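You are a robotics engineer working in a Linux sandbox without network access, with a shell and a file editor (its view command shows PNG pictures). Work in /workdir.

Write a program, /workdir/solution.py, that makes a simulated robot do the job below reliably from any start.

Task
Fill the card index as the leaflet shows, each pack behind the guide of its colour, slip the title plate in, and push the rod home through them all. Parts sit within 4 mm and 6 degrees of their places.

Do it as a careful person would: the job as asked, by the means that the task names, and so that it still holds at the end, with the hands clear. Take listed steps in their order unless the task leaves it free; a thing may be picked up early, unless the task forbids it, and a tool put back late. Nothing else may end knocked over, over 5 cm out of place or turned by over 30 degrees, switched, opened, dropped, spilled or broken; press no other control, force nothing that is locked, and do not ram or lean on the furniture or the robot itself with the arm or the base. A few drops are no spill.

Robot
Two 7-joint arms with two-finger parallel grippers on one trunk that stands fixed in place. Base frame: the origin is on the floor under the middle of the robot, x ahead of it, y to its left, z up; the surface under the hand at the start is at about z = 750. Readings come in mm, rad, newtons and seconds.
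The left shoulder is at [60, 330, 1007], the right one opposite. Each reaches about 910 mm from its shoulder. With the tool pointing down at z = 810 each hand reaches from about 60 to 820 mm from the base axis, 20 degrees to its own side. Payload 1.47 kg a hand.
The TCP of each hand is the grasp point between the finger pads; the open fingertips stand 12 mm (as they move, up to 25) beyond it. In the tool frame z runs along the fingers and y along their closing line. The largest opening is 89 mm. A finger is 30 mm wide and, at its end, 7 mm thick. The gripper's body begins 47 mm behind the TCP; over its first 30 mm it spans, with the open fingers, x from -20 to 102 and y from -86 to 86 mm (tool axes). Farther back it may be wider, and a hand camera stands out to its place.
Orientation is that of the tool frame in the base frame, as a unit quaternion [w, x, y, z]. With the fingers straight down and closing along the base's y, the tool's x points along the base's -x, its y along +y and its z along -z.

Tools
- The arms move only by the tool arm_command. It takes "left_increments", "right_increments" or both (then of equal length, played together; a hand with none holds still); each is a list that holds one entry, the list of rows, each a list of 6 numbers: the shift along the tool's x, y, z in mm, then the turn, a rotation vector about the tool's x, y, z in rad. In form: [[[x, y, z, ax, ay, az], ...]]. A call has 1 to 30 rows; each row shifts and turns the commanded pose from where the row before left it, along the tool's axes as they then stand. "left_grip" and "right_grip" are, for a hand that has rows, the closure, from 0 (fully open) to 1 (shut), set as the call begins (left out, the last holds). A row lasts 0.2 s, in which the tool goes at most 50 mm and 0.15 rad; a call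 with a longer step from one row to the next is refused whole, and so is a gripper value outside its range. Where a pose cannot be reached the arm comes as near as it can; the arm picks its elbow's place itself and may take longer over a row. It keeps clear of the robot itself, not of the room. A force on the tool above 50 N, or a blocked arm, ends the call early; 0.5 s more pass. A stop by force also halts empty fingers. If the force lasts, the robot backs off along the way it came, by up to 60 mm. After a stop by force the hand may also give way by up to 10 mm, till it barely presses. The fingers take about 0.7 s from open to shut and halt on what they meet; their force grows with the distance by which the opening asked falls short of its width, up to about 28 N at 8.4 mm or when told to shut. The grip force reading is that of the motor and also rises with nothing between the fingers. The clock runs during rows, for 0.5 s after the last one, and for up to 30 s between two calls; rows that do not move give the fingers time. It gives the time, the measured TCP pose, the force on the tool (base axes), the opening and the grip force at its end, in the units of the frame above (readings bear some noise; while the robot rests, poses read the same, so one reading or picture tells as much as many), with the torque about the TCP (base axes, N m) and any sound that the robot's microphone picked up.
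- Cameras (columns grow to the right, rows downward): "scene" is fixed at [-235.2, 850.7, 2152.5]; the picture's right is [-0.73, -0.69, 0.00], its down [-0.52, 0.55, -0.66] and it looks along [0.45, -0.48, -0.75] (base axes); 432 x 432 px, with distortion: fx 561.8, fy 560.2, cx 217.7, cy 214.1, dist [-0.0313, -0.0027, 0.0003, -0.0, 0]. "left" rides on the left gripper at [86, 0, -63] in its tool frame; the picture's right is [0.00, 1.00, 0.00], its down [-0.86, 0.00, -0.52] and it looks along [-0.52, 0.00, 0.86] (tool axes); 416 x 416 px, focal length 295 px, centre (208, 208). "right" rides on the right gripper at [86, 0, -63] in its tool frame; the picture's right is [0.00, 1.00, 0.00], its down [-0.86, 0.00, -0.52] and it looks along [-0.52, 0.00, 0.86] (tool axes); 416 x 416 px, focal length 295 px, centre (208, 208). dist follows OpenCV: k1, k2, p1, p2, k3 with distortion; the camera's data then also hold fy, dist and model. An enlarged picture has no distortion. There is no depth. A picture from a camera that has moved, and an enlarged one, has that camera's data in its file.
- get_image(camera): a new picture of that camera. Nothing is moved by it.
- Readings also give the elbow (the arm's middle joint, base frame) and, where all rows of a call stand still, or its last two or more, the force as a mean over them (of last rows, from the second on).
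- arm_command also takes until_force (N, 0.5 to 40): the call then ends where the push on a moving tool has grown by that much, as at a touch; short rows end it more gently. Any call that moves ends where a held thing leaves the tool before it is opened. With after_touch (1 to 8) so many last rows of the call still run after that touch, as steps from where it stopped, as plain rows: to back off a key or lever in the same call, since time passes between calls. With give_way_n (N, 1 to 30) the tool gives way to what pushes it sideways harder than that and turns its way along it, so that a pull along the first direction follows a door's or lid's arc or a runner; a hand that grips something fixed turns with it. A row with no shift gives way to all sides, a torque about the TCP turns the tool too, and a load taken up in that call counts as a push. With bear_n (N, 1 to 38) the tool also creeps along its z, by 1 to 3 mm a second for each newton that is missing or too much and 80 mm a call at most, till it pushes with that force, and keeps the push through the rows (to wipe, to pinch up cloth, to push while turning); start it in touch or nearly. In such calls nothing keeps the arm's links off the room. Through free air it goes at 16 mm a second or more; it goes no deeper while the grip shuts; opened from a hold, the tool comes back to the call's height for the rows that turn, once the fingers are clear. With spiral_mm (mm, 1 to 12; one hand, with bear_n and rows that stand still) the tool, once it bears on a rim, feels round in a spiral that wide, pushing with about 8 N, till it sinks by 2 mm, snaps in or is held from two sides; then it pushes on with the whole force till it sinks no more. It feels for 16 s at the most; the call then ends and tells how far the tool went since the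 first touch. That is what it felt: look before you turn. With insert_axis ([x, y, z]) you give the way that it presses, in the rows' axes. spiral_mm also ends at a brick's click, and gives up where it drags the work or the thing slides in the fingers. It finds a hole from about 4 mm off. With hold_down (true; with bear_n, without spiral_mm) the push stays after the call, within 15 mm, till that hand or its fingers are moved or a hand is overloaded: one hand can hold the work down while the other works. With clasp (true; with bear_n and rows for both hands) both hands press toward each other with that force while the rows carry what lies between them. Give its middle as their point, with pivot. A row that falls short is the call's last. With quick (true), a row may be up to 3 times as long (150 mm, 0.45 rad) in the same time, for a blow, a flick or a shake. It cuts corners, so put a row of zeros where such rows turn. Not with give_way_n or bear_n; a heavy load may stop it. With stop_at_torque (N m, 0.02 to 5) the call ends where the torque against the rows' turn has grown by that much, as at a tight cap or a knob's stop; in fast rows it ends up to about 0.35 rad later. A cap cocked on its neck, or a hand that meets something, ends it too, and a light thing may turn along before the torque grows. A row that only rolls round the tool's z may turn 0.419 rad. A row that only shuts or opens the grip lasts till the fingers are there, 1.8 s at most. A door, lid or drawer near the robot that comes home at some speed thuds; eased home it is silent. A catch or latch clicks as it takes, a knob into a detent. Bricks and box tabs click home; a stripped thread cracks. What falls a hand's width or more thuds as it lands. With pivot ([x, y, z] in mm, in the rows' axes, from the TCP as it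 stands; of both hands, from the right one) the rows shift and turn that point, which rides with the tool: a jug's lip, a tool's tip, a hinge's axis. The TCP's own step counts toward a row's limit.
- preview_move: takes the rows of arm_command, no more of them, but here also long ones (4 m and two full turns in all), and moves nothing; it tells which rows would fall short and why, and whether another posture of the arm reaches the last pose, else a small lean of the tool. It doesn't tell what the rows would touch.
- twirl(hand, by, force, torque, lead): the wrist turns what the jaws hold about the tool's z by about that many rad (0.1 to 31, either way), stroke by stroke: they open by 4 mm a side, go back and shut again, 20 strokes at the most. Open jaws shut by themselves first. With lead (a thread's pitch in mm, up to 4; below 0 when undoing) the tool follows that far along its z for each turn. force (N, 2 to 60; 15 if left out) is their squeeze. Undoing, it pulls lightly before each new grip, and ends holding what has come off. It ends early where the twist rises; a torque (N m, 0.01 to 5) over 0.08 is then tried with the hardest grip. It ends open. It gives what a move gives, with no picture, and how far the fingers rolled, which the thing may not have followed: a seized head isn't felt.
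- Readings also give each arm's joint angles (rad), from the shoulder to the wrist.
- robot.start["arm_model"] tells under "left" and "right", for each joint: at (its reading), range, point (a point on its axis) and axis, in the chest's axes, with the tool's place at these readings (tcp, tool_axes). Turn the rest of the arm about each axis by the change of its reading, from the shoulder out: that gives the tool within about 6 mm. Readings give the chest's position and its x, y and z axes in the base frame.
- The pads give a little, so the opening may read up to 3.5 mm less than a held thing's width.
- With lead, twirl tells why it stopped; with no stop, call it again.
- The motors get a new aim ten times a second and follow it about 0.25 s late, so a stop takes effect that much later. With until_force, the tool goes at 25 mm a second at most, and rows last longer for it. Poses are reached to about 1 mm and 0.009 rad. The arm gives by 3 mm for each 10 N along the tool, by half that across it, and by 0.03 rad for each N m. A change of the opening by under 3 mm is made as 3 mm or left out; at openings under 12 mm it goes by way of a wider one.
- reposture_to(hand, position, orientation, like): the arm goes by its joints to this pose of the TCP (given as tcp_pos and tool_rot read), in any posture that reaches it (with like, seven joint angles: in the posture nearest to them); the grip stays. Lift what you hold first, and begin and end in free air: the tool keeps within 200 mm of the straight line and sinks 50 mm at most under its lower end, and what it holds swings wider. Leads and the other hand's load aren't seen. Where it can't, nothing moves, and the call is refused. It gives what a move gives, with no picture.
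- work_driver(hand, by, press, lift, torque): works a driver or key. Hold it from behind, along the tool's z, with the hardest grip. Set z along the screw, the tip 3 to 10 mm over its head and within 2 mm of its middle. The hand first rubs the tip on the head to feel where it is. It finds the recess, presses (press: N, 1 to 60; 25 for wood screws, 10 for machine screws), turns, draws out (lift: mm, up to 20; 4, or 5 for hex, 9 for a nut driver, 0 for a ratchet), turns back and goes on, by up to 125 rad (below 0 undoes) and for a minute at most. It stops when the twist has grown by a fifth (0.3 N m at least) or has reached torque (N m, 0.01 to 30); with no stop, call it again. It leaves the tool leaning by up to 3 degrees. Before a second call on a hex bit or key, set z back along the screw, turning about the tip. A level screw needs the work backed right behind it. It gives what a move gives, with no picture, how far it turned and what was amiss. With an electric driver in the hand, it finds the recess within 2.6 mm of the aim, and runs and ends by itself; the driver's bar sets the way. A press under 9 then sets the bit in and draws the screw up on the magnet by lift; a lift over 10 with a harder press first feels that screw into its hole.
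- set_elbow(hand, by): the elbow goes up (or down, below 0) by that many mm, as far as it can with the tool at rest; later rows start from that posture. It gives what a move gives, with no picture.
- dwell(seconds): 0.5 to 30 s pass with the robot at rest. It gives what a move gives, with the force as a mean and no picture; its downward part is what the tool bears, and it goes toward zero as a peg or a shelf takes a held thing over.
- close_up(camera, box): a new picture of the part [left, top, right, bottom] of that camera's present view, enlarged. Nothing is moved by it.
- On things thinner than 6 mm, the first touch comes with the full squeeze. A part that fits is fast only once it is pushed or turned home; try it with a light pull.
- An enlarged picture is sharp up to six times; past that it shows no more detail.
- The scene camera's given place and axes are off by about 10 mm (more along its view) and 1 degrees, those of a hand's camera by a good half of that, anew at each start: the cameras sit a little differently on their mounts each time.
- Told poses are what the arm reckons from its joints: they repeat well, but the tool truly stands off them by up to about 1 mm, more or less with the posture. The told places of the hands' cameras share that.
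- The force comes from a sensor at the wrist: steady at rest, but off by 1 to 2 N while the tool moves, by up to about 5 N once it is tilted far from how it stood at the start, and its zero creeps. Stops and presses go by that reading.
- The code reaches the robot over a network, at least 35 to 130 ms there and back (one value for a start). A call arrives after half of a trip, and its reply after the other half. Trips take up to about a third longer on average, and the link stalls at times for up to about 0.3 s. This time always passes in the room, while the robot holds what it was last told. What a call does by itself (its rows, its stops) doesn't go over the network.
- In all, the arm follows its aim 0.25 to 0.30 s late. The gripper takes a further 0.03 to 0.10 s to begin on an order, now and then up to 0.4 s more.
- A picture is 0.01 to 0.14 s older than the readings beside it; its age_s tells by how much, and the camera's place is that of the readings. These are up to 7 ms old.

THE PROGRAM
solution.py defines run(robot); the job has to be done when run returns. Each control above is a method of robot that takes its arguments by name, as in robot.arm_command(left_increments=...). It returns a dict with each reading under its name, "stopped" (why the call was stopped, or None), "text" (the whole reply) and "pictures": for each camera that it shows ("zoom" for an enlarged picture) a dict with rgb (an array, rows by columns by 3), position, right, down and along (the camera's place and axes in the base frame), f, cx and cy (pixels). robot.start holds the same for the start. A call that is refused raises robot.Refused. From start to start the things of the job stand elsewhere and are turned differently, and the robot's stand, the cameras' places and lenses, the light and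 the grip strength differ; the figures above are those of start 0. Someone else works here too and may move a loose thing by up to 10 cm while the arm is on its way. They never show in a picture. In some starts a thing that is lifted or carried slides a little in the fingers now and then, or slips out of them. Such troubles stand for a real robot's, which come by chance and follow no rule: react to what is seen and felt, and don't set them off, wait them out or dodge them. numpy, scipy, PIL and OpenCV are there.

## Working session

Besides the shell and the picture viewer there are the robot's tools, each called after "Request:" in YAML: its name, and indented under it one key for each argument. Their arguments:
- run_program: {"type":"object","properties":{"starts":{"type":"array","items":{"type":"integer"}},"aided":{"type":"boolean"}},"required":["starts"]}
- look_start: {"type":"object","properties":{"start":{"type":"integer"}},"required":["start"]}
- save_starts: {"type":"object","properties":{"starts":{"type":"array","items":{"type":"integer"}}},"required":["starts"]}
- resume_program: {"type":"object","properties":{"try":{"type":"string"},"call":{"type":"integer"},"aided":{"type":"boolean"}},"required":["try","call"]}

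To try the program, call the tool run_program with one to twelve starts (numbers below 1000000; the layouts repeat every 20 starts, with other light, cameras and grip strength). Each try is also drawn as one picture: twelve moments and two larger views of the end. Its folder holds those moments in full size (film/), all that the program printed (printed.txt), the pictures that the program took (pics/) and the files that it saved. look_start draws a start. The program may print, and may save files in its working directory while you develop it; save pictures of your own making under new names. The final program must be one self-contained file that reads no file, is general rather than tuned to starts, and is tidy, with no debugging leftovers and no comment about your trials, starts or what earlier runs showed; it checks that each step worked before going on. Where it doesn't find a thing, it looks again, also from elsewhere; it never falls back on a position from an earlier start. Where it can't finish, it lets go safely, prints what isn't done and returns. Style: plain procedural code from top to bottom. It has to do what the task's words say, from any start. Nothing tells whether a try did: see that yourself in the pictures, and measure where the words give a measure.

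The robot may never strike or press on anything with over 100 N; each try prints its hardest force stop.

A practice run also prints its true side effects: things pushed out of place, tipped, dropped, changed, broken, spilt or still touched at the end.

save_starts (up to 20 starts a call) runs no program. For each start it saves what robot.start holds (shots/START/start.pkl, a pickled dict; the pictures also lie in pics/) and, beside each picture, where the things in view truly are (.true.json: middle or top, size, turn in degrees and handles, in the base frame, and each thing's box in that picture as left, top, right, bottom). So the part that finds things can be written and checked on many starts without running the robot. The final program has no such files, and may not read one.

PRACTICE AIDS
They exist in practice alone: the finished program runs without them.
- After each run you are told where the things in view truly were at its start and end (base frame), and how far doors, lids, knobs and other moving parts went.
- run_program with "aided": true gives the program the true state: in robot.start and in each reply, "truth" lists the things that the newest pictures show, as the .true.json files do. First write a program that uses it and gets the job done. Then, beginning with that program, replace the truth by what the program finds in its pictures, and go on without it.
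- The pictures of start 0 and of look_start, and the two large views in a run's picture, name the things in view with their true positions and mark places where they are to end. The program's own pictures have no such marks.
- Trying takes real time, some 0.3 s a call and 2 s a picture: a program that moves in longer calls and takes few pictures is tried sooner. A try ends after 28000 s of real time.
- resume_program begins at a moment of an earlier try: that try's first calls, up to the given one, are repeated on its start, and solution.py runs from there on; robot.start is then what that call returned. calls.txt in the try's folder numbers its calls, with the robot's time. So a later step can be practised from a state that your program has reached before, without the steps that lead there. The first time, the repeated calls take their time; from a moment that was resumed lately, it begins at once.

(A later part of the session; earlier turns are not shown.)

```bash
cd /workdir && cat src/a_geom.py src/b_shapes.py src/c_fit.py
```

```text
"""Fills the card index: back stop, six packs with their guides, title plate, rod.

Lengths are in mm and angles in degrees unless said otherwise. A pose is a 4 x 4 matrix in
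the base frame. Every thing has its own frame: x across it, y from its front to its back, z up.
"""
from itertools import product
from types import SimpleNamespace

import cv2
import numpy as np
from scipy.ndimage import gaussian_filter1d
from scipy.optimize import least_squares, linear_sum_assignment
from scipy.spatial.transform import Rotation

# ---------------------------------------------------------------- poses

X, Y, Z = np.eye(3)


def turn(axis, degrees):
    return Rotation.from_rotvec(np.radians(degrees) * axis).as_matrix()


def pose(place=(0, 0, 0), axes=np.eye(3)):
    T = np.eye(4)
    T[:3, :3], T[:3, 3] = axes, place
    return T


def inverse(T):
    return pose(-T[:3, :3].T @ T[:3, 3], T[:3, :3].T)


def apply(T, points):
    return np.asarray(points, float) @ T[:3, :3].T + T[:3, 3]


def shifted(T, by):
    return pose(T[:3, 3] + by, T[:3, :3])


def nudged(T, step):
    """T moved by three shifts and three turns in its own axes."""
    return T @ pose(step[:3], Rotation.from_rotvec(step[3:]).as_matrix())


def between(A, B):
    """The step that nudges A to B."""
    D = inverse(A) @ B
    return np.r_[D[:3, 3], Rotation.from_matrix(D[:3, :3]).as_rotvec()]


def apart(A, B):
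    """Distance (mm) and angle (degrees) between two poses."""
    step = between(A, B)
    return np.linalg.norm(step[:3]), np.degrees(np.linalg.norm(step[3:]))


def yaw_of(T):
    return np.degrees(np.arctan2(T[1, 0], T[0, 0]))


def wrap(degrees):
    return (degrees + 180) % 360 - 180


def spread(x, y, z, about_x, about_y, about_z):
    """An uncertainty in mm and degrees along a thing's own axes."""
    return np.r_[x, y, z, np.radians([about_x, about_y, about_z])]


# ---------------------------------------------------------------- shapes

def block(x0, x1, y0, y1, z0, z1):
    return np.sort([[x0, y0, z0], [x1, y1, z1]], axis=0).astype(float)


def both_sides(x0, x1, y0, y1, z0, z1):
    return [block(x0, x1, y0, y1, z0, z1), block(-x0, -x1, y0, y1, z0, z1)]


def inside(blocks, points):
    points = points[:, None]
    return ((points > blocks[:, 0]) & (points < blocks[:, 1])).all(2).any(1)


def stroke(start, end, radius=0.0, step=3.0):
    """Rows of point, direction and radius along an edge; a radius makes it a round bar's outline."""
    start, end = np.array(start, float), np.array(end, float)
    length = np.linalg.norm(end - start)
    count = max(1, round(length / step))
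    points = start + np.outer((np.arange(count) + 0.5) / count, end - start)
    return np.c_[points, np.tile(np.r_[(end - start) / length, radius], (count, 1))]


def creases(blocks, axes=(0, 1, 2), step=3.0):
    """The edges of a solid that is made of blocks."""
    blocks, edges = np.array(blocks), []
    for corners in blocks:
        for a in axes:
            e, f, g = np.roll(np.eye(3), -a, axis=0)
            for i, j in np.ndindex(2, 2):
                foot = corners[i] * f + corners[j] * g
                edge = stroke(foot + corners[0] * e, foot + corners[1] * e, step=step)
                filled = sum(inside(blocks, edge[:, :3] + u * f + v * g) * 1
                             for u in (-0.1, 0.1) for v in (-0.1, 0.1))
                edges.append(edge[filled % 2 == 1])
    return np.vstack(edges)


def bar(y0, y1, radius, step=3.0):
    return np.vstack([stroke((0, y0, 0), (0, y1, 0), r, step) for r in (radius, -radius)])


def ring(y, radius):
    rim = [turn(Y, angle) @ (radius, y, 0) for angle in range(0, 361, 18)]
    return np.vstack([stroke(start, end) for start, end in zip(rim, rim[1:])])


def shape_of(blocks, *edges):
    return SimpleNamespace(blocks=np.array(blocks), edges=np.vstack(edges or [creases(blocks)]))


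def bounds(shape):
    return np.array([shape.blocks[:, 0].min(0), shape.blocks[:, 1].max(0)])


def core(shape, count, skin=0.15):
    """Points scattered through the inside of a shape."""
    random, sizes = np.random.default_rng(0), shape.blocks[:, 1] - shape.blocks[:, 0]
    chosen = random.choice(len(sizes), count, p=sizes.prod(1) / sizes.prod(1).sum())
    return shape.blocks[chosen, 0] + random.uniform(skin, 1 - skin, (count, 3)) * sizes[chosen]


def slab(width, thickness, height):
    return block(-width / 2, width / 2, -thickness / 2, thickness / 2, 0, height)


def case_shape():
    walls = [block(-61.4, 61.4, 0, 12, 0, 87.8), block(-61.4, 61.4, 201.4, 213.4, 0, 59.8),
             block(-53.6, 53.6, 12, 201.4, 0, 8.3), *both_sides(53.6, 61.4, 12, 201.4, 0, 51.6)]
    ribs = [rib for y in np.r_[12.2 + 28 * np.arange(7), 21.4 + 28 * np.arange(6)]
            for rib in both_sides(48, 53.6, y, y + 6, 8.3, 46.5)]
    holder = [block(-34, 34, -5.8, 0, 45, 49), *both_sides(31, 34, -5.8, 0, 49, 76),
              *both_sides(26, 31, -5.8, -3.4, 49, 74)]
    rib_edges = creases(ribs, axes=[2], step=6)
    return shape_of(walls + ribs + holder, creases(walls), creases(holder),
                    rib_edges[abs(rib_edges[:, 0]) < 50])


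def guide_shape(tab):
    body = slab(105, 2.4, 77.5)
    return shape_of([body, block(tab - 14, tab + 14, -1.2, 1.2, 77.5, 94)])


def stand_shape(half_length, slots, slot_width):
    sides = [slot[1, 3] + side * slot_width / 2 for slot in slots for side in (-1, 1)]
    ends = np.reshape([-half_length, *sides, half_length], (-1, 2))
    return shape_of([block(-58, 58, -half_length, half_length, 0, 8), *[block(-58, 58, *y, 8, 26) for y in ends]])


def rod_shape():
    return shape_of([block(-1.7, 1.7, -95, 117.5, -1.7, 1.7), block(-6.3, 6.3, -117.2, -100, -6.3, 6.3)],
                    bar(-94, 113, 2.4), bar(-115.5, -102, 9, step=1.5), bar(-99, -95, 6, step=1.5),
                    ring(-115.5, 9), ring(-102, 9), ring(-117.5, 7))


def joined(*members):
    """One shape from several, each given with its pose in the whole."""
    blocks = [np.sort(apply(T, shape.blocks), axis=1) for shape, T in members]
    edges = [np.c_[apply(T, shape.edges[:, :3]), shape.edges[:, 3:6] @ T[:3, :3].T, shape.edges[:, 6]]
             for shape, T in members]
    return shape_of(np.vstack(blocks), *edges)


RACK_SLOTS = [pose((0, 36 * k - 90, 8)) for k in range(6)]
SORTER_SLOTS = [pose((0, 32 * k - 96, 8)) for k in range(7)]
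CASE = case_shape()
RACK = stand_shape(110, RACK_SLOTS, 13.5)
SORTER = stand_shape(116, SORTER_SLOTS, 3.4)
PACK = shape_of([slab(105, 12, 74)])
STOP = shape_of([slab(105, 14, 70)])
PLATE = shape_of([slab(60, 2.4, 40)])
ROD = rod_shape()
CRADLE = shape_of([block(-15, 15, -90, 90, 0, 6), *both_sides(3, 15, -86, -74, 6, 23), *both_sides(3, 15, 74, 86, 6, 23)])


# ---------------------------------------------------------------- fitting shapes to pictures

def shades(logs):
    """Brightness, red over blue, and green over both."""
    r, g, b = np.moveaxis(logs, 2, 0)
    return np.dstack([(r + g + b) / 3, r - b, g - (r + b) / 2])


def view_of(picture, eye):
    """A picture taken from the camera pose `eye`: `tones` serve for edges, `colours` are against the table's."""
    rgb = np.asarray(picture['rgb'], np.float32)
    smooth = cv2.GaussianBlur(rgb, (0, 0), 0.5)
    colours = shades(np.log(smooth + 4))
    colours -= np.median(colours[colours[..., 0] >= np.percentile(colours[..., 0], 60)], axis=0)
    return SimpleNamespace(rgb=rgb, tones=shades(np.log(smooth + 20)) * np.float32([1, 0.7, 0.8]), colours=colours,
                           eye=eye, f=picture['f'], hands=[], centre=np.array([picture['cx'], picture['cy']]) - 0.5)


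def project(view, points):
    """Pixels of these points, and which of them lie in the picture."""
    local = apply(inverse(view.eye), points)
    pixels = view.f * local[..., :2] / np.maximum(local[..., 2:], 1) + view.centre
    rows, columns = view.rgb.shape[:2]
    return pixels, (local[..., 2] > 20) & ((pixels > 3) & (pixels < (columns - 4, rows - 4))).all(-1)


def pick_up(image, pixels):
    return cv2.remap(image, pixels.astype(np.float32), None, cv2.INTER_LINEAR,
                     borderMode=cv2.BORDER_REPLICATE)


def unhidden(view, points, solids):
    """Which points the camera sees past the solids, each a pair of shape and pose."""
    seen = project(view, points)[1]
    for shape, T in list(solids) + view.hands:
        starts = apply(inverse(T), points[seen])[:, None]
        rays = apply(inverse(T), view.eye[:3, 3]) - starts + 1e-9
        a, b = (shape.blocks[:, 0] + 0.1 - starts) / rays, (shape.blocks[:, 1] - 0.1 - starts) / rays
        enter, leave = np.minimum(a, b).max(2), np.maximum(a, b).min(2)
        seen[seen] = ~((enter < leave) & (leave > 0) & (enter < 1)).any(1)
    return seen


def trace(view, shape, T, others):
    """The visible edge points: pixels, normals, and how a nudge of the shape moves them across."""
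    points, along, radius = shape.edges[:, :3], shape.edges[:, 3:6], shape.edges[:, 6:]
    rays = points - apply(inverse(T), view.eye[:3, 3])
    across = np.cross(along, rays / np.linalg.norm(rays, axis=1, keepdims=True))
    slant = np.linalg.norm(across, axis=1, keepdims=True) + 1e-9
    points = points + radius * across / slant
    keep = unhidden(view, apply(T, points), [(shape, T), *others]) & (slant[:, 0] > 0.2)
    points, across = points[keep], (across / slant)[keep]
    to_eye = inverse(view.eye) @ T
    planes = across @ to_eye[:3, :3].T
    flat = np.linalg.norm(planes[:, :2], axis=1, keepdims=True)
    scale = view.f / apply(to_eye, points)[:, 2:] / flat
    return (project(view, apply(T, points))[0], planes[:, :2] / flat,
            scale * np.c_[across, np.cross(points, across)])


def edge_peaks(view, pixels, normals, offsets):
    """Strength (0 to 1) and exact offset of the picture's edges along each normal."""
    line = pixels[:, None] + offsets[:, None] * normals[:, None]
    sideways = normals[:, None, ::-1] * (1, -1)
    profile = sum(pick_up(view.tones, line + k * sideways) for k in (-1.4, 0, 1.4)) / 3
    slope = np.linalg.norm(gaussian_filter1d(profile, 1.1, axis=1, order=1), axis=2) * 2
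    before, after = np.roll(slope, 1, 1), np.roll(slope, -1, 1)
    peak = (slope > before) & (slope >= after)
    peak[:, [0, -1]] = False
    exact = offsets + 0.25 * (before - after) / np.minimum(before + after - 2 * slope, -1e-9) * peak
    return peak * slope ** 2 / (slope ** 2 + 0.025 ** 2), exact


def measure_edges(views, shape, T, others, reach):
    offsets = np.arange(-reach, reach + 0.1, 0.5)
    found = []
    for view in views:
        pixels, normals, gains = trace(view, shape, T, others)
        if len(pixels):
            found.append((gains, *edge_peaks(view, pixels, normals, offsets)))
    return [np.vstack(column) for column in zip(*found)]


def search(views, shape, T, others, slack):
    """The nudge, within the slack, that lays the most model edges on picture edges."""
    reach = 60
    found = measure_edges(views, shape, T, others, reach)
    if not found:
        return np.zeros(6)
    random = np.random.default_rng(0)
    chosen = random.permutation(len(found[0]))[:400]
    gains, peaks = found[0][chosen], found[1][chosen]
    first = np.arange(len(gains)) * peaks.shape[1] + 2 * reach
    stiffness = gains.T @ gains / len(gains)
    steps = np.vstack([np.zeros(6), random.normal(size=(2500, 6)) * slack * 1.2])
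    widest = np.clip(np.sqrt(np.diag(stiffness) @ slack ** 2) / 3, 1.0, 4.0)
    for width in np.geomspace(widest, 0.7, 7):
        near = np.minimum(gaussian_filter1d(peaks, 2 * width, axis=1) * 5 * width, 1)
        near -= 0.6 * gaussian_filter1d(near, 6 * width, axis=1)
        cells = first + np.clip(np.rint(2 * steps @ gains.T), -2 * reach, 2 * reach).astype(int)
        score = near.ravel()[cells].mean(1) - 0.004 * ((steps / slack) ** 2).sum(1)
        best = steps[np.argsort(-score)[:50]]
        scatter = np.linalg.inv(stiffness / (0.6 * width) ** 2 + np.diag(4 / slack ** 2))
        tries = random.multivariate_normal(np.zeros(6), scatter, (20, 50)) * random.random((20, 50, 1)) * 1.5
        steps = np.vstack([best, (best + tries).reshape(-1, 6)])
    return steps[0]


def fit(views, shape, guess, slack, others=()):
    """The shape's pose in these views, near the guess, and the share of its edges that is seen there."""
    T = nudged(guess, search(views, shape, guess, others, slack))
    share = 0.0
    for width in (1.5, 1.0, 0.7, 0.6):
        found = measure_edges(views, shape, T, others, 5)
        if not found or len(found[0]) < 12:
            return guess, 0.0
        gains, peaks, offsets = found
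        step, moved = np.zeros(6), between(guess, T)
        for _ in range(4):
            match = peaks * np.exp(-0.5 * ((offsets - (gains @ step)[:, None]) / width) ** 2)
            best = np.arange(len(gains)), match.argmax(1)
            weighted = gains.T * match[best]
            step = np.linalg.solve(weighted @ gains + np.diag(2 / slack ** 2),
                                   weighted @ offsets[best] - 2 * moved / slack ** 2)
        T, share = nudged(T, step), match[best].mean()
    return T, share


# ---------------------------------------------------------------- finding shapes anywhere on the table

PAINTS = {'wood': (-0.7, 0.55, 0), 'brass': (-0.7, 1.0, 0.28), 'black': (-1.6, -0.05, 0), 'red': (-0.9, 1.05, -0.27),
          'orange': (-0.9, 0.95, 0.05), 'green': (-0.9, 0, 0.3), 'pink': (-0.9, 0.33, -0.24),
          'blue': (-0.9, -0.47, 0), 'yellow': (-0.9, 0.85, 0.27), 'grey': (-0.9, 0.03, 0),
          'table': (-0.4, 0, 0)}
TABLE = 750.0
CELL = 3.0
GRID = np.dstack(np.meshgrid(np.arange(150, 1000, CELL), np.arange(-650, 700, CELL), indexing='ij'))


def likeness(colours, paint):
    return np.exp(-0.5 * (((colours - PAINTS[paint]) / (0.8, 0.27, 0.1)) ** 2).sum(-1))


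def painted(views, shape, T, paint, others=()):
    """How well (0 to 1) the pictures show this paint where the shape would be."""
    points, samples = apply(T, core(shape, 400)), [[0.0]]
    for view in views:
        pixels = project(view, points[unhidden(view, points, others)])[0]
        if len(pixels):
            samples.append(likeness(pick_up(view.colours, pixels[None])[0], paint))
    return np.concatenate(samples).mean()


def ground_plan(views, height, paint=None):
    """A level plane at this height: its likeness to the paint, or else its edges, each as its doubled angle."""
    points = np.dstack([GRID, np.full(GRID.shape[:2], height)])
    total, count = 0, 0
    for view in views:
        pixels = project(view, points)[0]
        seen = unhidden(view, points.reshape(-1, 3), ()).reshape(GRID.shape[:2])
        if paint:
            plan = likeness(pick_up(view.colours, pixels), paint)
        else:
            flat = pick_up(cv2.GaussianBlur(view.tones, (0, 0), 0.6), pixels)
            edges = ((cv2.Sobel(flat, -1, 0, 1) + 1j * cv2.Sobel(flat, -1, 1, 0)) ** 2).sum(2)
            plan = edges / (abs(edges) + 0.3 ** 2)
        total, count = total + seen * plan, count + seen
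    return (total / np.maximum(count, min(len(views), 1.5))).astype(np.complex64)


def sweep(views, shape, paint, others):
    """The likeliest poses of a shape on a free part of the table, by its level edges and its paint, if any."""
    sky = SimpleNamespace(eye=pose((0, 0, 5000), turn(X, 180)), f=1.0, centre=50, rgb=np.zeros((100, 100)), hands=[])
    edges = shape.edges[(shape.edges[:, 5] == 0) & (shape.edges[:, 2] > 3)]
    edges = edges[unhidden(sky, edges[:, :3] + 0.3 * Z, [(shape, pose())])]
    edges = edges[np.random.default_rng(0).permutation(len(edges))[:120]]
    inner = core(shape, len(edges) // 4 if paint else 0)
    margin = int(np.linalg.norm(bounds(shape), axis=1).max() / CELL) + 5
    levels = {z: np.pad(ground_plan(views, TABLE + z), margin) for z in set(edges[:, 2].round())}
    plans = [levels[z] for z in edges[:, 2].round()]
    if paint:
        plans += [np.pad(ground_plan(views, TABLE + inner[:, 2].mean(), paint), margin)] * len(inner)
    rows, columns = GRID.shape[:2]
    yaws = np.arange(-180.0, 180, 3)
    scores = np.zeros((len(yaws), rows, columns), np.float32)
    for score, yaw in zip(scores, yaws):
        cells = np.rint(np.vstack([edges[:, :3], inner]) @ turn(Z, yaw).T / CELL).astype(int) + margin
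        normals = np.exp(-2j * (np.arctan2(edges[:, 4], edges[:, 3]) + np.radians(yaw + 90)))
        for plan, (i, j, _), weight in zip(plans, cells, np.complex64([*normals, *[1.5] * len(inner)])):
            score += (plan[i:i + rows, j:j + columns] * weight).real
    ground = np.c_[GRID.reshape(-1, 2), np.full(rows * columns, TABLE + 4)]
    for other, T in others:
        scores[:, inside(bounds(other)[None], apply(inverse(T), ground)).reshape(rows, columns)] = 0
    poses = []
    for _ in range(6):
        k, i, j = np.unravel_index(scores.argmax(), scores.shape)
        poses.append(pose((*GRID[i, j], TABLE), turn(Z, yaws[k])))
        scores[abs(wrap(yaws - yaws[k])) < 15, max(i - 5, 0):i + 6, max(j - 5, 0):j + 6] = 0
    return poses
```

```bash
cd /workdir && cat src/d_arms.py src/e_things.py src/f_survey.py
```

```text
# ---------------------------------------------------------------- the arms

STILL = [0.0] * 6
MOUNT = pose((86.1, 0, -63), turn(Y, -31.13) @ turn(Z, 90))
LEFT = SimpleNamespace(name='left', side=1)
RIGHT = SimpleNamespace(name='right', side=-1)


class Trouble(Exception):
    """A step that did not work."""


def connect(robot):
    chest = pose(robot.start['chest position'], np.array(robot.start['chest axes']).T)
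    for arm, other in ((LEFT, RIGHT), (RIGHT, LEFT)):
        model = robot.start['arm_model'][arm.name]
        axes = np.array(model['axis']) @ chest[:3, :3].T
        arm.robot, arm.other, arm.mount = robot, other, MOUNT
        arm.zero, arm.range = np.array(model['at']), np.array(model['range'])
        arm.points = apply(chest, model['point'])
        arm.axes = axes / np.linalg.norm(axes, axis=1, keepdims=True)
        arm.tool_at_zero = chest @ pose(model['tcp'], np.array(model['tool_axes']).T)
    read(robot.start)
    LEFT.aim, RIGHT.aim = LEFT.tool, RIGHT.tool


def read(reply):
    """Notes a reply's readings and tells why its call was stopped, if it was."""
    for arm in (LEFT, RIGHT):
        if arm.name + '_tcp_pos' in reply:
            axes = Rotation.from_quat(reply[arm.name + '_tool_rot'], scalar_first=True).as_matrix()
            arm.tool = pose(reply[arm.name + '_tcp_pos'], axes)
            arm.force = np.array(reply[arm.name + '_ft_force'], float)
            arm.opening = reply[arm.name + '_grip_width']
            arm.joints = np.array(reply[arm.name + '_joint angles'])
    return reply['stopped']


def pointing(heading, lean=0.0):
    """Tool axes with the camera facing this way; a lean tips the fingers toward where it faces."""
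    return turn(Z, heading) @ turn(Y, 180 - lean)


def solve_joints(arm, goal, twist):
    """Joint angles that reach the goal with this twist of the upper arm, and the elbow's place."""
    joints, free = np.array([0.5, 0, twist, 1.5, 0, 1.3, 0]), [0, 1, 3, 4, 5, 6]
    for _ in range(50):
        T, points, axes = np.eye(4), [], []
        turns = Rotation.from_rotvec(arm.axes * (joints - arm.zero)[:, None]).as_matrix()
        for point, axis, R in zip(arm.points, arm.axes, turns):
            points.append(apply(T, point))
            axes.append(T[:3, :3] @ axis)
            T = T @ pose(point - R @ point, R)
        T = T @ arm.tool_at_zero
        miss = np.r_[(goal - T)[:3, 3] / 300, Rotation.from_matrix(goal[:3, :3] @ T[:3, :3].T).as_rotvec()]
        if abs(miss).max() < 1e-3:
            return joints, points[3]
        gains = np.c_[np.cross(axes, T[:3, 3] - np.array(points)) / 300, axes][free].T
        step = gains.T @ np.linalg.solve(gains @ gains.T + 1e-3 * np.eye(6), miss)
        joints[free] += step * min(1, 0.4 / abs(step).max())
        joints[6] = np.radians(wrap(np.degrees(joints[6])))
        joints[:6] = np.clip(joints[:6], arm.range[:6, 0] + 0.05, arm.range[:6, 1] - 0.05)
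    return None, None


def posture(arm, goal):
    """Joint angles for the goal that keep the elbow tucked in and the wrist off its stop, or None."""
    for twist in (0, 0.3, 0.6):
        joints, elbow = solve_joints(arm, goal, twist)
        if joints is None:
            return None
        if arm.side * (elbow[1] - arm.points[0, 1]) < 70 and abs(joints[6]) < arm.range[6, 1] - 0.15:
            return joints
    return None


def in_reach(arm, *goals):
    return all(posture(arm, goal) is not None for goal in goals)


def drawn_in(arm, goal, outward=X):
    """The goal, or if it is at the end of the arm's reach, a place a little short of it."""
    for back in range(0, 100, 20):
        if in_reach(arm, shifted(goal, (15 - back) * outward)):
            break
    return shifted(goal, -back * outward)


def rows_between(start, goal, pace):
    """Rows for a straight move, at `pace` mm a row with turns to match."""
    rotation = between(start, goal)[3:]
    shift = (goal - start)[:3, 3]
    count = int(max(np.linalg.norm(shift) / pace, np.linalg.norm(rotation) / min(0.14, pace / 200))) + 1
    axes = start[:3, :3] @ Rotation.from_rotvec(np.outer(np.arange(count), rotation / count)).as_matrix()
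    return [np.r_[R.T @ shift / count, rotation / count].tolist() for R in axes]


def play(arm, rows, **options):
    for first in range(0, len(rows), 30):
        stopped = read(arm.robot.arm_command(**{arm.name + '_increments': [rows[first:first + 30]]}, **options))
        if stopped:
            return stopped
    return None


def glide(arm, *goals, pace=40, **options):
    """Moves straight through the goals; tells why it stopped short, if it did.

    Rows add to the commanded pose, `arm.aim`, which the measured one only roughly follows."""
    rows = [row for start, goal in zip((arm.aim, *goals), goals) for row in rows_between(start, goal, pace)]
    stopped = play(arm, rows + [STILL], **options)
    precise = not stopped and apart(arm.aim, goals[-1])[0] < 60 and apart(arm.tool, goals[-1])[0] < 1.5
    arm.aim = nudged(goals[-1], 0.3 * between(goals[-1], arm.tool)) if precise else arm.tool
    return stopped or ('out of reach' if apart(arm.tool, goals[-1])[0] > 6 else None)


def move(arm, *goals, pace=40):
    """A move through free air."""
    stopped = glide(arm, *goals, pace=pace)
    if stopped:
        raise Trouble(f'the {arm.name} hand did not get there ({stopped})')


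def settle(arm, goal, tip=(0, 0, 0)):
    """Comes down to the goal, and again if the tool's point `tip` is off: the joints ignore tiny steps."""
    move(arm, goal, pace=15)
    for _ in range(3):
        if np.linalg.norm((apply(arm.tool, tip) - apply(goal, tip))[:2]) < 0.55:
            return
        move(arm, shifted(goal, 6 * Z), goal, pace=4)


def swing(arm, goal):
    """A wide move by the joints to a place high over the table."""
    rise(arm)
    joints = posture(arm, goal)
    if joints is None:
        raise Trouble(f'out of the {arm.name} arm\'s reach')
    quaternion = Rotation.from_matrix(goal[:3, :3]).as_quat(scalar_first=True)
    stopped = read(arm.robot.reposture_to(hand=arm.name, position=goal[:3, 3].tolist(),
                                          orientation=quaternion.tolist(), like=joints.tolist()))
    arm.aim = arm.tool
    if stopped:
        raise Trouble(f'the {arm.name} arm was stopped ({stopped})')


def rise(arm):
    if arm.tool[2, 3] < 990:
        move(arm, shifted(arm.aim, (1000 - arm.aim[2, 3]) * Z), pace=25)


def set_jaws(arm, opening):
    play(arm, [STILL] * 2, **{arm.name + '_grip': float(np.clip(1 - (opening + 1) / 90, 0, 1)) if opening else 1.0})


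def hand_shape(arm, whole):
    gap = max(arm.opening, 0) / 2
    tip = 25 - 13 * (gap / 44.5) ** 2
    fingers = [block(-17, 17, side * gap, side * (gap + 15), -47, tip + 2) for side in (1, -1)]
    return SimpleNamespace(blocks=np.array(fingers + [block(-40, 105, -60, 60, -250, -47)] * whole))


def look(arm, at=None):
    """A picture from this hand: the whole view, or enlarged to just hold the points `at`."""
    read(arm.robot.dwell(seconds=0.5))
    eye = arm.tool @ arm.mount
    lens = arm.robot.start['pictures'][arm.name]
    size = len(lens['rgb'])
    side = size
    if at is not None:
        local = apply(inverse(eye), at)
        pixels = np.clip(lens['f'] * local[:, :2] / np.maximum(local[:, 2:], 1) + (lens['cx'], lens['cy']), 0, size)
        side = np.clip(np.ptp(pixels, axis=0).max() + 30, size / 4, size)
    if side > 0.9 * size:
        picture = arm.robot.get_image(camera=arm.name)['pictures'][arm.name]
    else:
        corner = np.clip((pixels.min(0) + pixels.max(0) - side) / 2, 0, size - side)
        box = np.r_[corner, corner + side].round().tolist()
        picture = arm.robot.close_up(camera=arm.name, box=box)['pictures']['zoom']
    view = view_of(picture, eye)
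    view.arm, view.tool = arm, arm.tool
    view.hands = [(hand_shape(arm, False), arm.tool), (hand_shape(arm.other, True), arm.other.tool)]
    return view


# ---------------------------------------------------------------- the things of the job

FINGERTIP = 24.0
CARRY = 120.0
COLOURS = ('orange', 'green', 'pink', 'blue', 'yellow', 'grey')  # as in the leaflet, from the back to the front
TABS = (37.5, 22.5, 7.5, -7.5, -22.5, -37.5)
PACK_GRIPS = (0, 3.5, -11.5, -26.5, 26.5, 11.5)  # clear of the tab behind


def thing(name, shape, paint, base=None, local=None, **more):
    """`local` is its pose on its `base`: a stand, the case, an arm, or None for the room."""
    return SimpleNamespace(name=name, shape=shape, paint=paint, base=base, local=local, **more)


def card(name, shape, paint, base, local, seat, grip_x, lowest, leans=(0,)):
    """A part that is held by its faces at the top; `lowest` is how far down the fingertips may go in the case."""
    _, thickness, height = np.ptp(bounds(shape), axis=0)
    grips = [pose((grip_x, 0, height - 11), pointing(180, lean)) @ pose(-FINGERTIP * Z) for lean in leans]
    return thing(name, shape, paint, base, local, seat=pose(seat), grips=grips, thickness=thickness, lowest=lowest,
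                 tries=-1)


table = SimpleNamespace(edge=None)
case = thing('case', CASE, 'wood')
rack = thing('rack', RACK, None)
sorter = thing('sorter', SORTER, None)
cradle = thing('cradle', CRADLE, 'wood')
rod = thing('rod', ROD, 'brass', cradle, pose((0, -7, 20)))
stop = card('back stop', STOP, 'black', None, None, (0, 193.6, 8), 0, 60.5, leans=(-18, -30, -42))
plate = card('title plate', PLATE, 'red', sorter, SORTER_SLOTS[6], (0, -1.7, 49), 0, 89.5)
packs = [card(f'{colour} pack', PACK, colour, rack, RACK_SLOTS[k], (0, 173.8 - 28 * k, 8), PACK_GRIPS[k], 88 if k else 80)
         for k, colour in enumerate(COLOURS)]
guides = [card(f'{colour} guide', guide_shape(tab), colour, sorter, SORTER_SLOTS[k], (0, 159.8 - 28 * k, 8), tab, 89.5)
          for k, (colour, tab) in enumerate(zip(COLOURS, TABS))]
CARDS = [stop, *[part for pair in zip(packs, guides) for part in pair], plate]
THINGS = [case, rack, sorter, cradle, rod, *CARDS]


def where(item):
    """A thing's pose in the room, or None if it has not been found."""
    if item.base is None:
        return item.local
    base = item.base.tool if in_hand(item) else where(item.base)
    return None if base is None else base @ item.local


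def put(item, T, base=None):
    item.base, item.local = base, pose()
    item.local = T if base is None else inverse(where(item)) @ T


def in_hand(item):
    return item.base is LEFT or item.base is RIGHT


def riders(item):
    return [part for part in THINGS if part.base is item]


def loaded(item):
    return joined((item.shape, pose()), *[(part.shape, part.local) for part in riders(item)])


def found_things():
    return [item for item in THINGS if where(item) is not None]


def scenery(*but):
    """Everything else that has been found, as solids that may hide an edge."""
    return [(item.shape, where(item)) for item in found_things() if not any(item is other for other in but)]


def corners(item):
    low, high = bounds(item.shape)
    return apply(where(item), [np.where(pick, high, low) for pick in np.ndindex(2, 2, 2)])


def upright(T, about=(0, 0, 0)):
    """The pose stood upright about one of its points."""
    axes = turn(Z, yaw_of(T))
    return pose(apply(T, about) - axes @ about, axes)


def grasp(arm, item, goal, grip, height, width):
    """Comes down over a thing from this height, shuts the jaws on it and checks their opening."""
    opening = arm.opening
    settle(arm, shifted(goal, height * Z), FINGERTIP * Z)
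    if glide(arm, goal, pace=3, until_force=4):
        raise Trouble(f'the fingers met something at the {item.name}')
    set_jaws(arm, 0)
    if abs(arm.opening - width) > 1.5:
        set_jaws(arm, opening)
        raise Trouble(f'the fingers missed the {item.name}')
    item.home = item.base, item.local
    item.base, item.local, item.arm = arm, inverse(grip), arm


def let_go(arm):
    """Lowers what the hand holds until it bears on something, and opens."""
    for item in riders(arm):
        if arm.opening > 1:
            glide(arm, shifted(arm.aim, (TABLE - corners(item)[:, 2].min()) * Z), pace=5, until_force=6)
        set_jaws(arm, arm.opening + 15)
        put(item, where(item))
    rise(arm)


# ---------------------------------------------------------------- looking over the table

def rest(arm):
    """Takes a hand high over its own side of the table, well away from the case."""
    across = 0 if where(case) is None else arm.side * apply(where(case), (0, 107, 0))[1]
    place = (450, arm.side * np.clip(across + 330, 290, 460), 1100)
    if riders(arm):
        rise(arm)
        move(arm, pose(place, arm.aim[:3, :3]))
    else:
        swing(arm, pose(place, pointing(180, -10)))


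def aimed(arm, target, axes, distance):
    """The tool pose from which this hand's camera looks at the target."""
    return pose(target - apply(pose(axes=axes) @ arm.mount, distance * Z), axes)


def overview(ahead=490):
    """Pictures of the whole table from the hands that are free."""
    views = []
    for arm in sorted((RIGHT, LEFT), key=lambda arm: arm.tool[0, 3], reverse=True):
        rest(arm)
    for arm in (RIGHT, LEFT):
        if not riders(arm):
            for y in (370, 110):
                glide(arm, pose((ahead, y * arm.side, 1180), pointing(180, -35)))
                views.append(look(arm))
            rest(arm)
    return views


def best_match(item, views, slack):
    """The likeliest pose on the table for a thing with all that it carries, and its merit (0 if unlikely)."""
    shape = loaded(item)
    middle = pose(bounds(item.shape).mean(0))
    half_turn = middle @ pose(axes=turn(Z, 180)) @ inverse(middle)
    mark = plate if plate.base is item else rod if rod.base is item else item
    guesses = sweep(views, shape, item.paint, scenery(item, *riders(item)))
    options = []
    for guess in guesses + [T @ half_turn for T in guesses[:3]]:
        if (item is rack or item is stop) and abs(yaw_of(guess)) > 90:
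            guess = guess @ half_turn
        T, share = fit(views, shape, guess, slack)
        tint = painted(views, mark.shape, T if mark is item else T @ mark.local, mark.paint) if mark.paint else 1
        options.append((T, share * np.sqrt(tint) * (share > 0.42 and tint > 0.12)))
    return max(options, key=lambda option: option[1])


def locate(item, views=None):
    """Finds a thing in these views, or else in new ones from here and there."""
    for ahead in (490, 400, 560):
        views = views or overview(ahead)
        if LEFT.mount is MOUNT:
            options = [best_match(item, [view for view in views if view.arm is arm], spread(5, 5, 5, 0.6, 0.6, 2))
                       for arm in (LEFT, RIGHT)]
        else:
            options = [best_match(item, views, spread(4, 4, 1, 0.2, 0.2, 2))]
        T, merit = max(options, key=lambda option: option[1])
        if merit > 0:
            put(item, pose((*T[:2, 3], TABLE), turn(Z, yaw_of(T))))
            return views
        views = None
    raise Trouble(f'the {item.name} is nowhere to be seen')


def circle(arm, target, distance):
    """Views of a point from all round."""
    views = []
    rest(arm.other)
    for heading in 180 - 30 * arm.side + np.array([-105, -35, 35, 105]):
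        goals = [aimed(arm, target, turn(Y, -tilt) @ pointing(heading), distance) for tilt in (20, 32, 44)]
        goals = [goal for goal in goals if in_reach(arm, goal)]
        if goals:
            swing(arm, goals[0])
            views.append(look(arm))
    return views


def calibrate(arm):
    """Finds how the camera really sits on the hand, from views of the case."""
    middle = pose((0, 107, 40))
    tools, sightings = [], []
    for view in circle(arm, (case.local @ middle)[:3, 3], 310):
        T, share = fit([view], CASE, case.local, spread(7, 7, 7, 1, 1, 2))
        if share > 0.55:
            tools.append(view.tool)
            sightings.append(inverse(view.eye) @ T @ middle)
    if len(tools) < 3:
        raise Trouble(f'the {arm.name} camera could not be checked against the case')

    def misfit(x):
        T = nudged(case.local, (x[6], x[7], 0, 0, 0, x[8])) @ middle
        return np.ravel([between(T, tool @ nudged(MOUNT, x[:6]) @ seen) / spread(0.3, 0.3, 0.4, 0.2, 0.2, 0.1)
                         for tool, seen in zip(tools, sightings)])

    x = least_squares(misfit, np.zeros(9), loss='soft_l1', x_scale='jac').x
    arm.mount = nudged(MOUNT, x[:6])
    case.local = nudged(case.local, (x[6], x[7], 0, 0, 0, x[8]))


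def sort_out(parts, views):
    """Tells by their colours which part stands in which slot of a stand."""
    slots = [(part.local, where(part), scenery(part)) for part in parts]
    match = np.array([[painted(views, part.shape, T, part.paint, others) for _, T, others in slots] for part in parts])
    rows, columns = linear_sum_assignment(np.log(match + 0.01), maximize=True)
    if match[rows, columns].min() < 0.08:
        raise Trouble('the colours cannot be told apart')
    for part, column in zip(parts, columns):
        part.local = slots[column][0]


def table_edge(views):
    """How far ahead the table begins: the plainest line that runs across before the stands."""
    lines = gaussian_filter1d(ground_plan(views, TABLE).real[:, abs(GRID[0, :, 1]) < 400].mean(1), 1.5)
    ahead = GRID[:, 0, 0]
    return ahead[np.argmax(lines * (ahead < min(rack.local[0, 3], sorter.local[0, 3]) - 70))]


def survey():
    """Finds everything on the table and checks both cameras."""
    views = locate(case)
    for arm in (RIGHT, LEFT):
        if arm.mount is MOUNT:
            calibrate(arm)
    for view in views:
        view.eye = view.tool @ view.arm.mount
    for item in (rack, sorter, cradle, stop):
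        views = locate(item, views)
    sort_out(packs, views)
    sort_out(guides, views)
    table.edge = table_edge(views)


def track(view):
    """Measures the case anew; if it is gone, finds it and has the step begun again."""
    T, share = fit([view], CASE, upright(case.local), spread(3, 3, 1, 0.15, 0.15, 1.2), scenery(case))
    if share < 0.48:
        locate(case)
        raise Trouble('the case was not where it had stood')
    case.local = T


def look_on(arm, points):
    """A picture from the hand that only watches, brought in line with the working hand's by the case."""
    view = look(arm, points)
    T, share = fit([view], CASE, case.local, spread(2.5, 2.5, 1.5, 0.3, 0.3, 0.5), scenery(case))
    if share < 0.45:
        locate(case)
        raise Trouble('the case was not where it had stood')
    view.eye = case.local @ inverse(T) @ view.eye
    return view


def seek(item):
    """After a slip: looks where the thing has come down."""
    item.base, item.local = item.home
```

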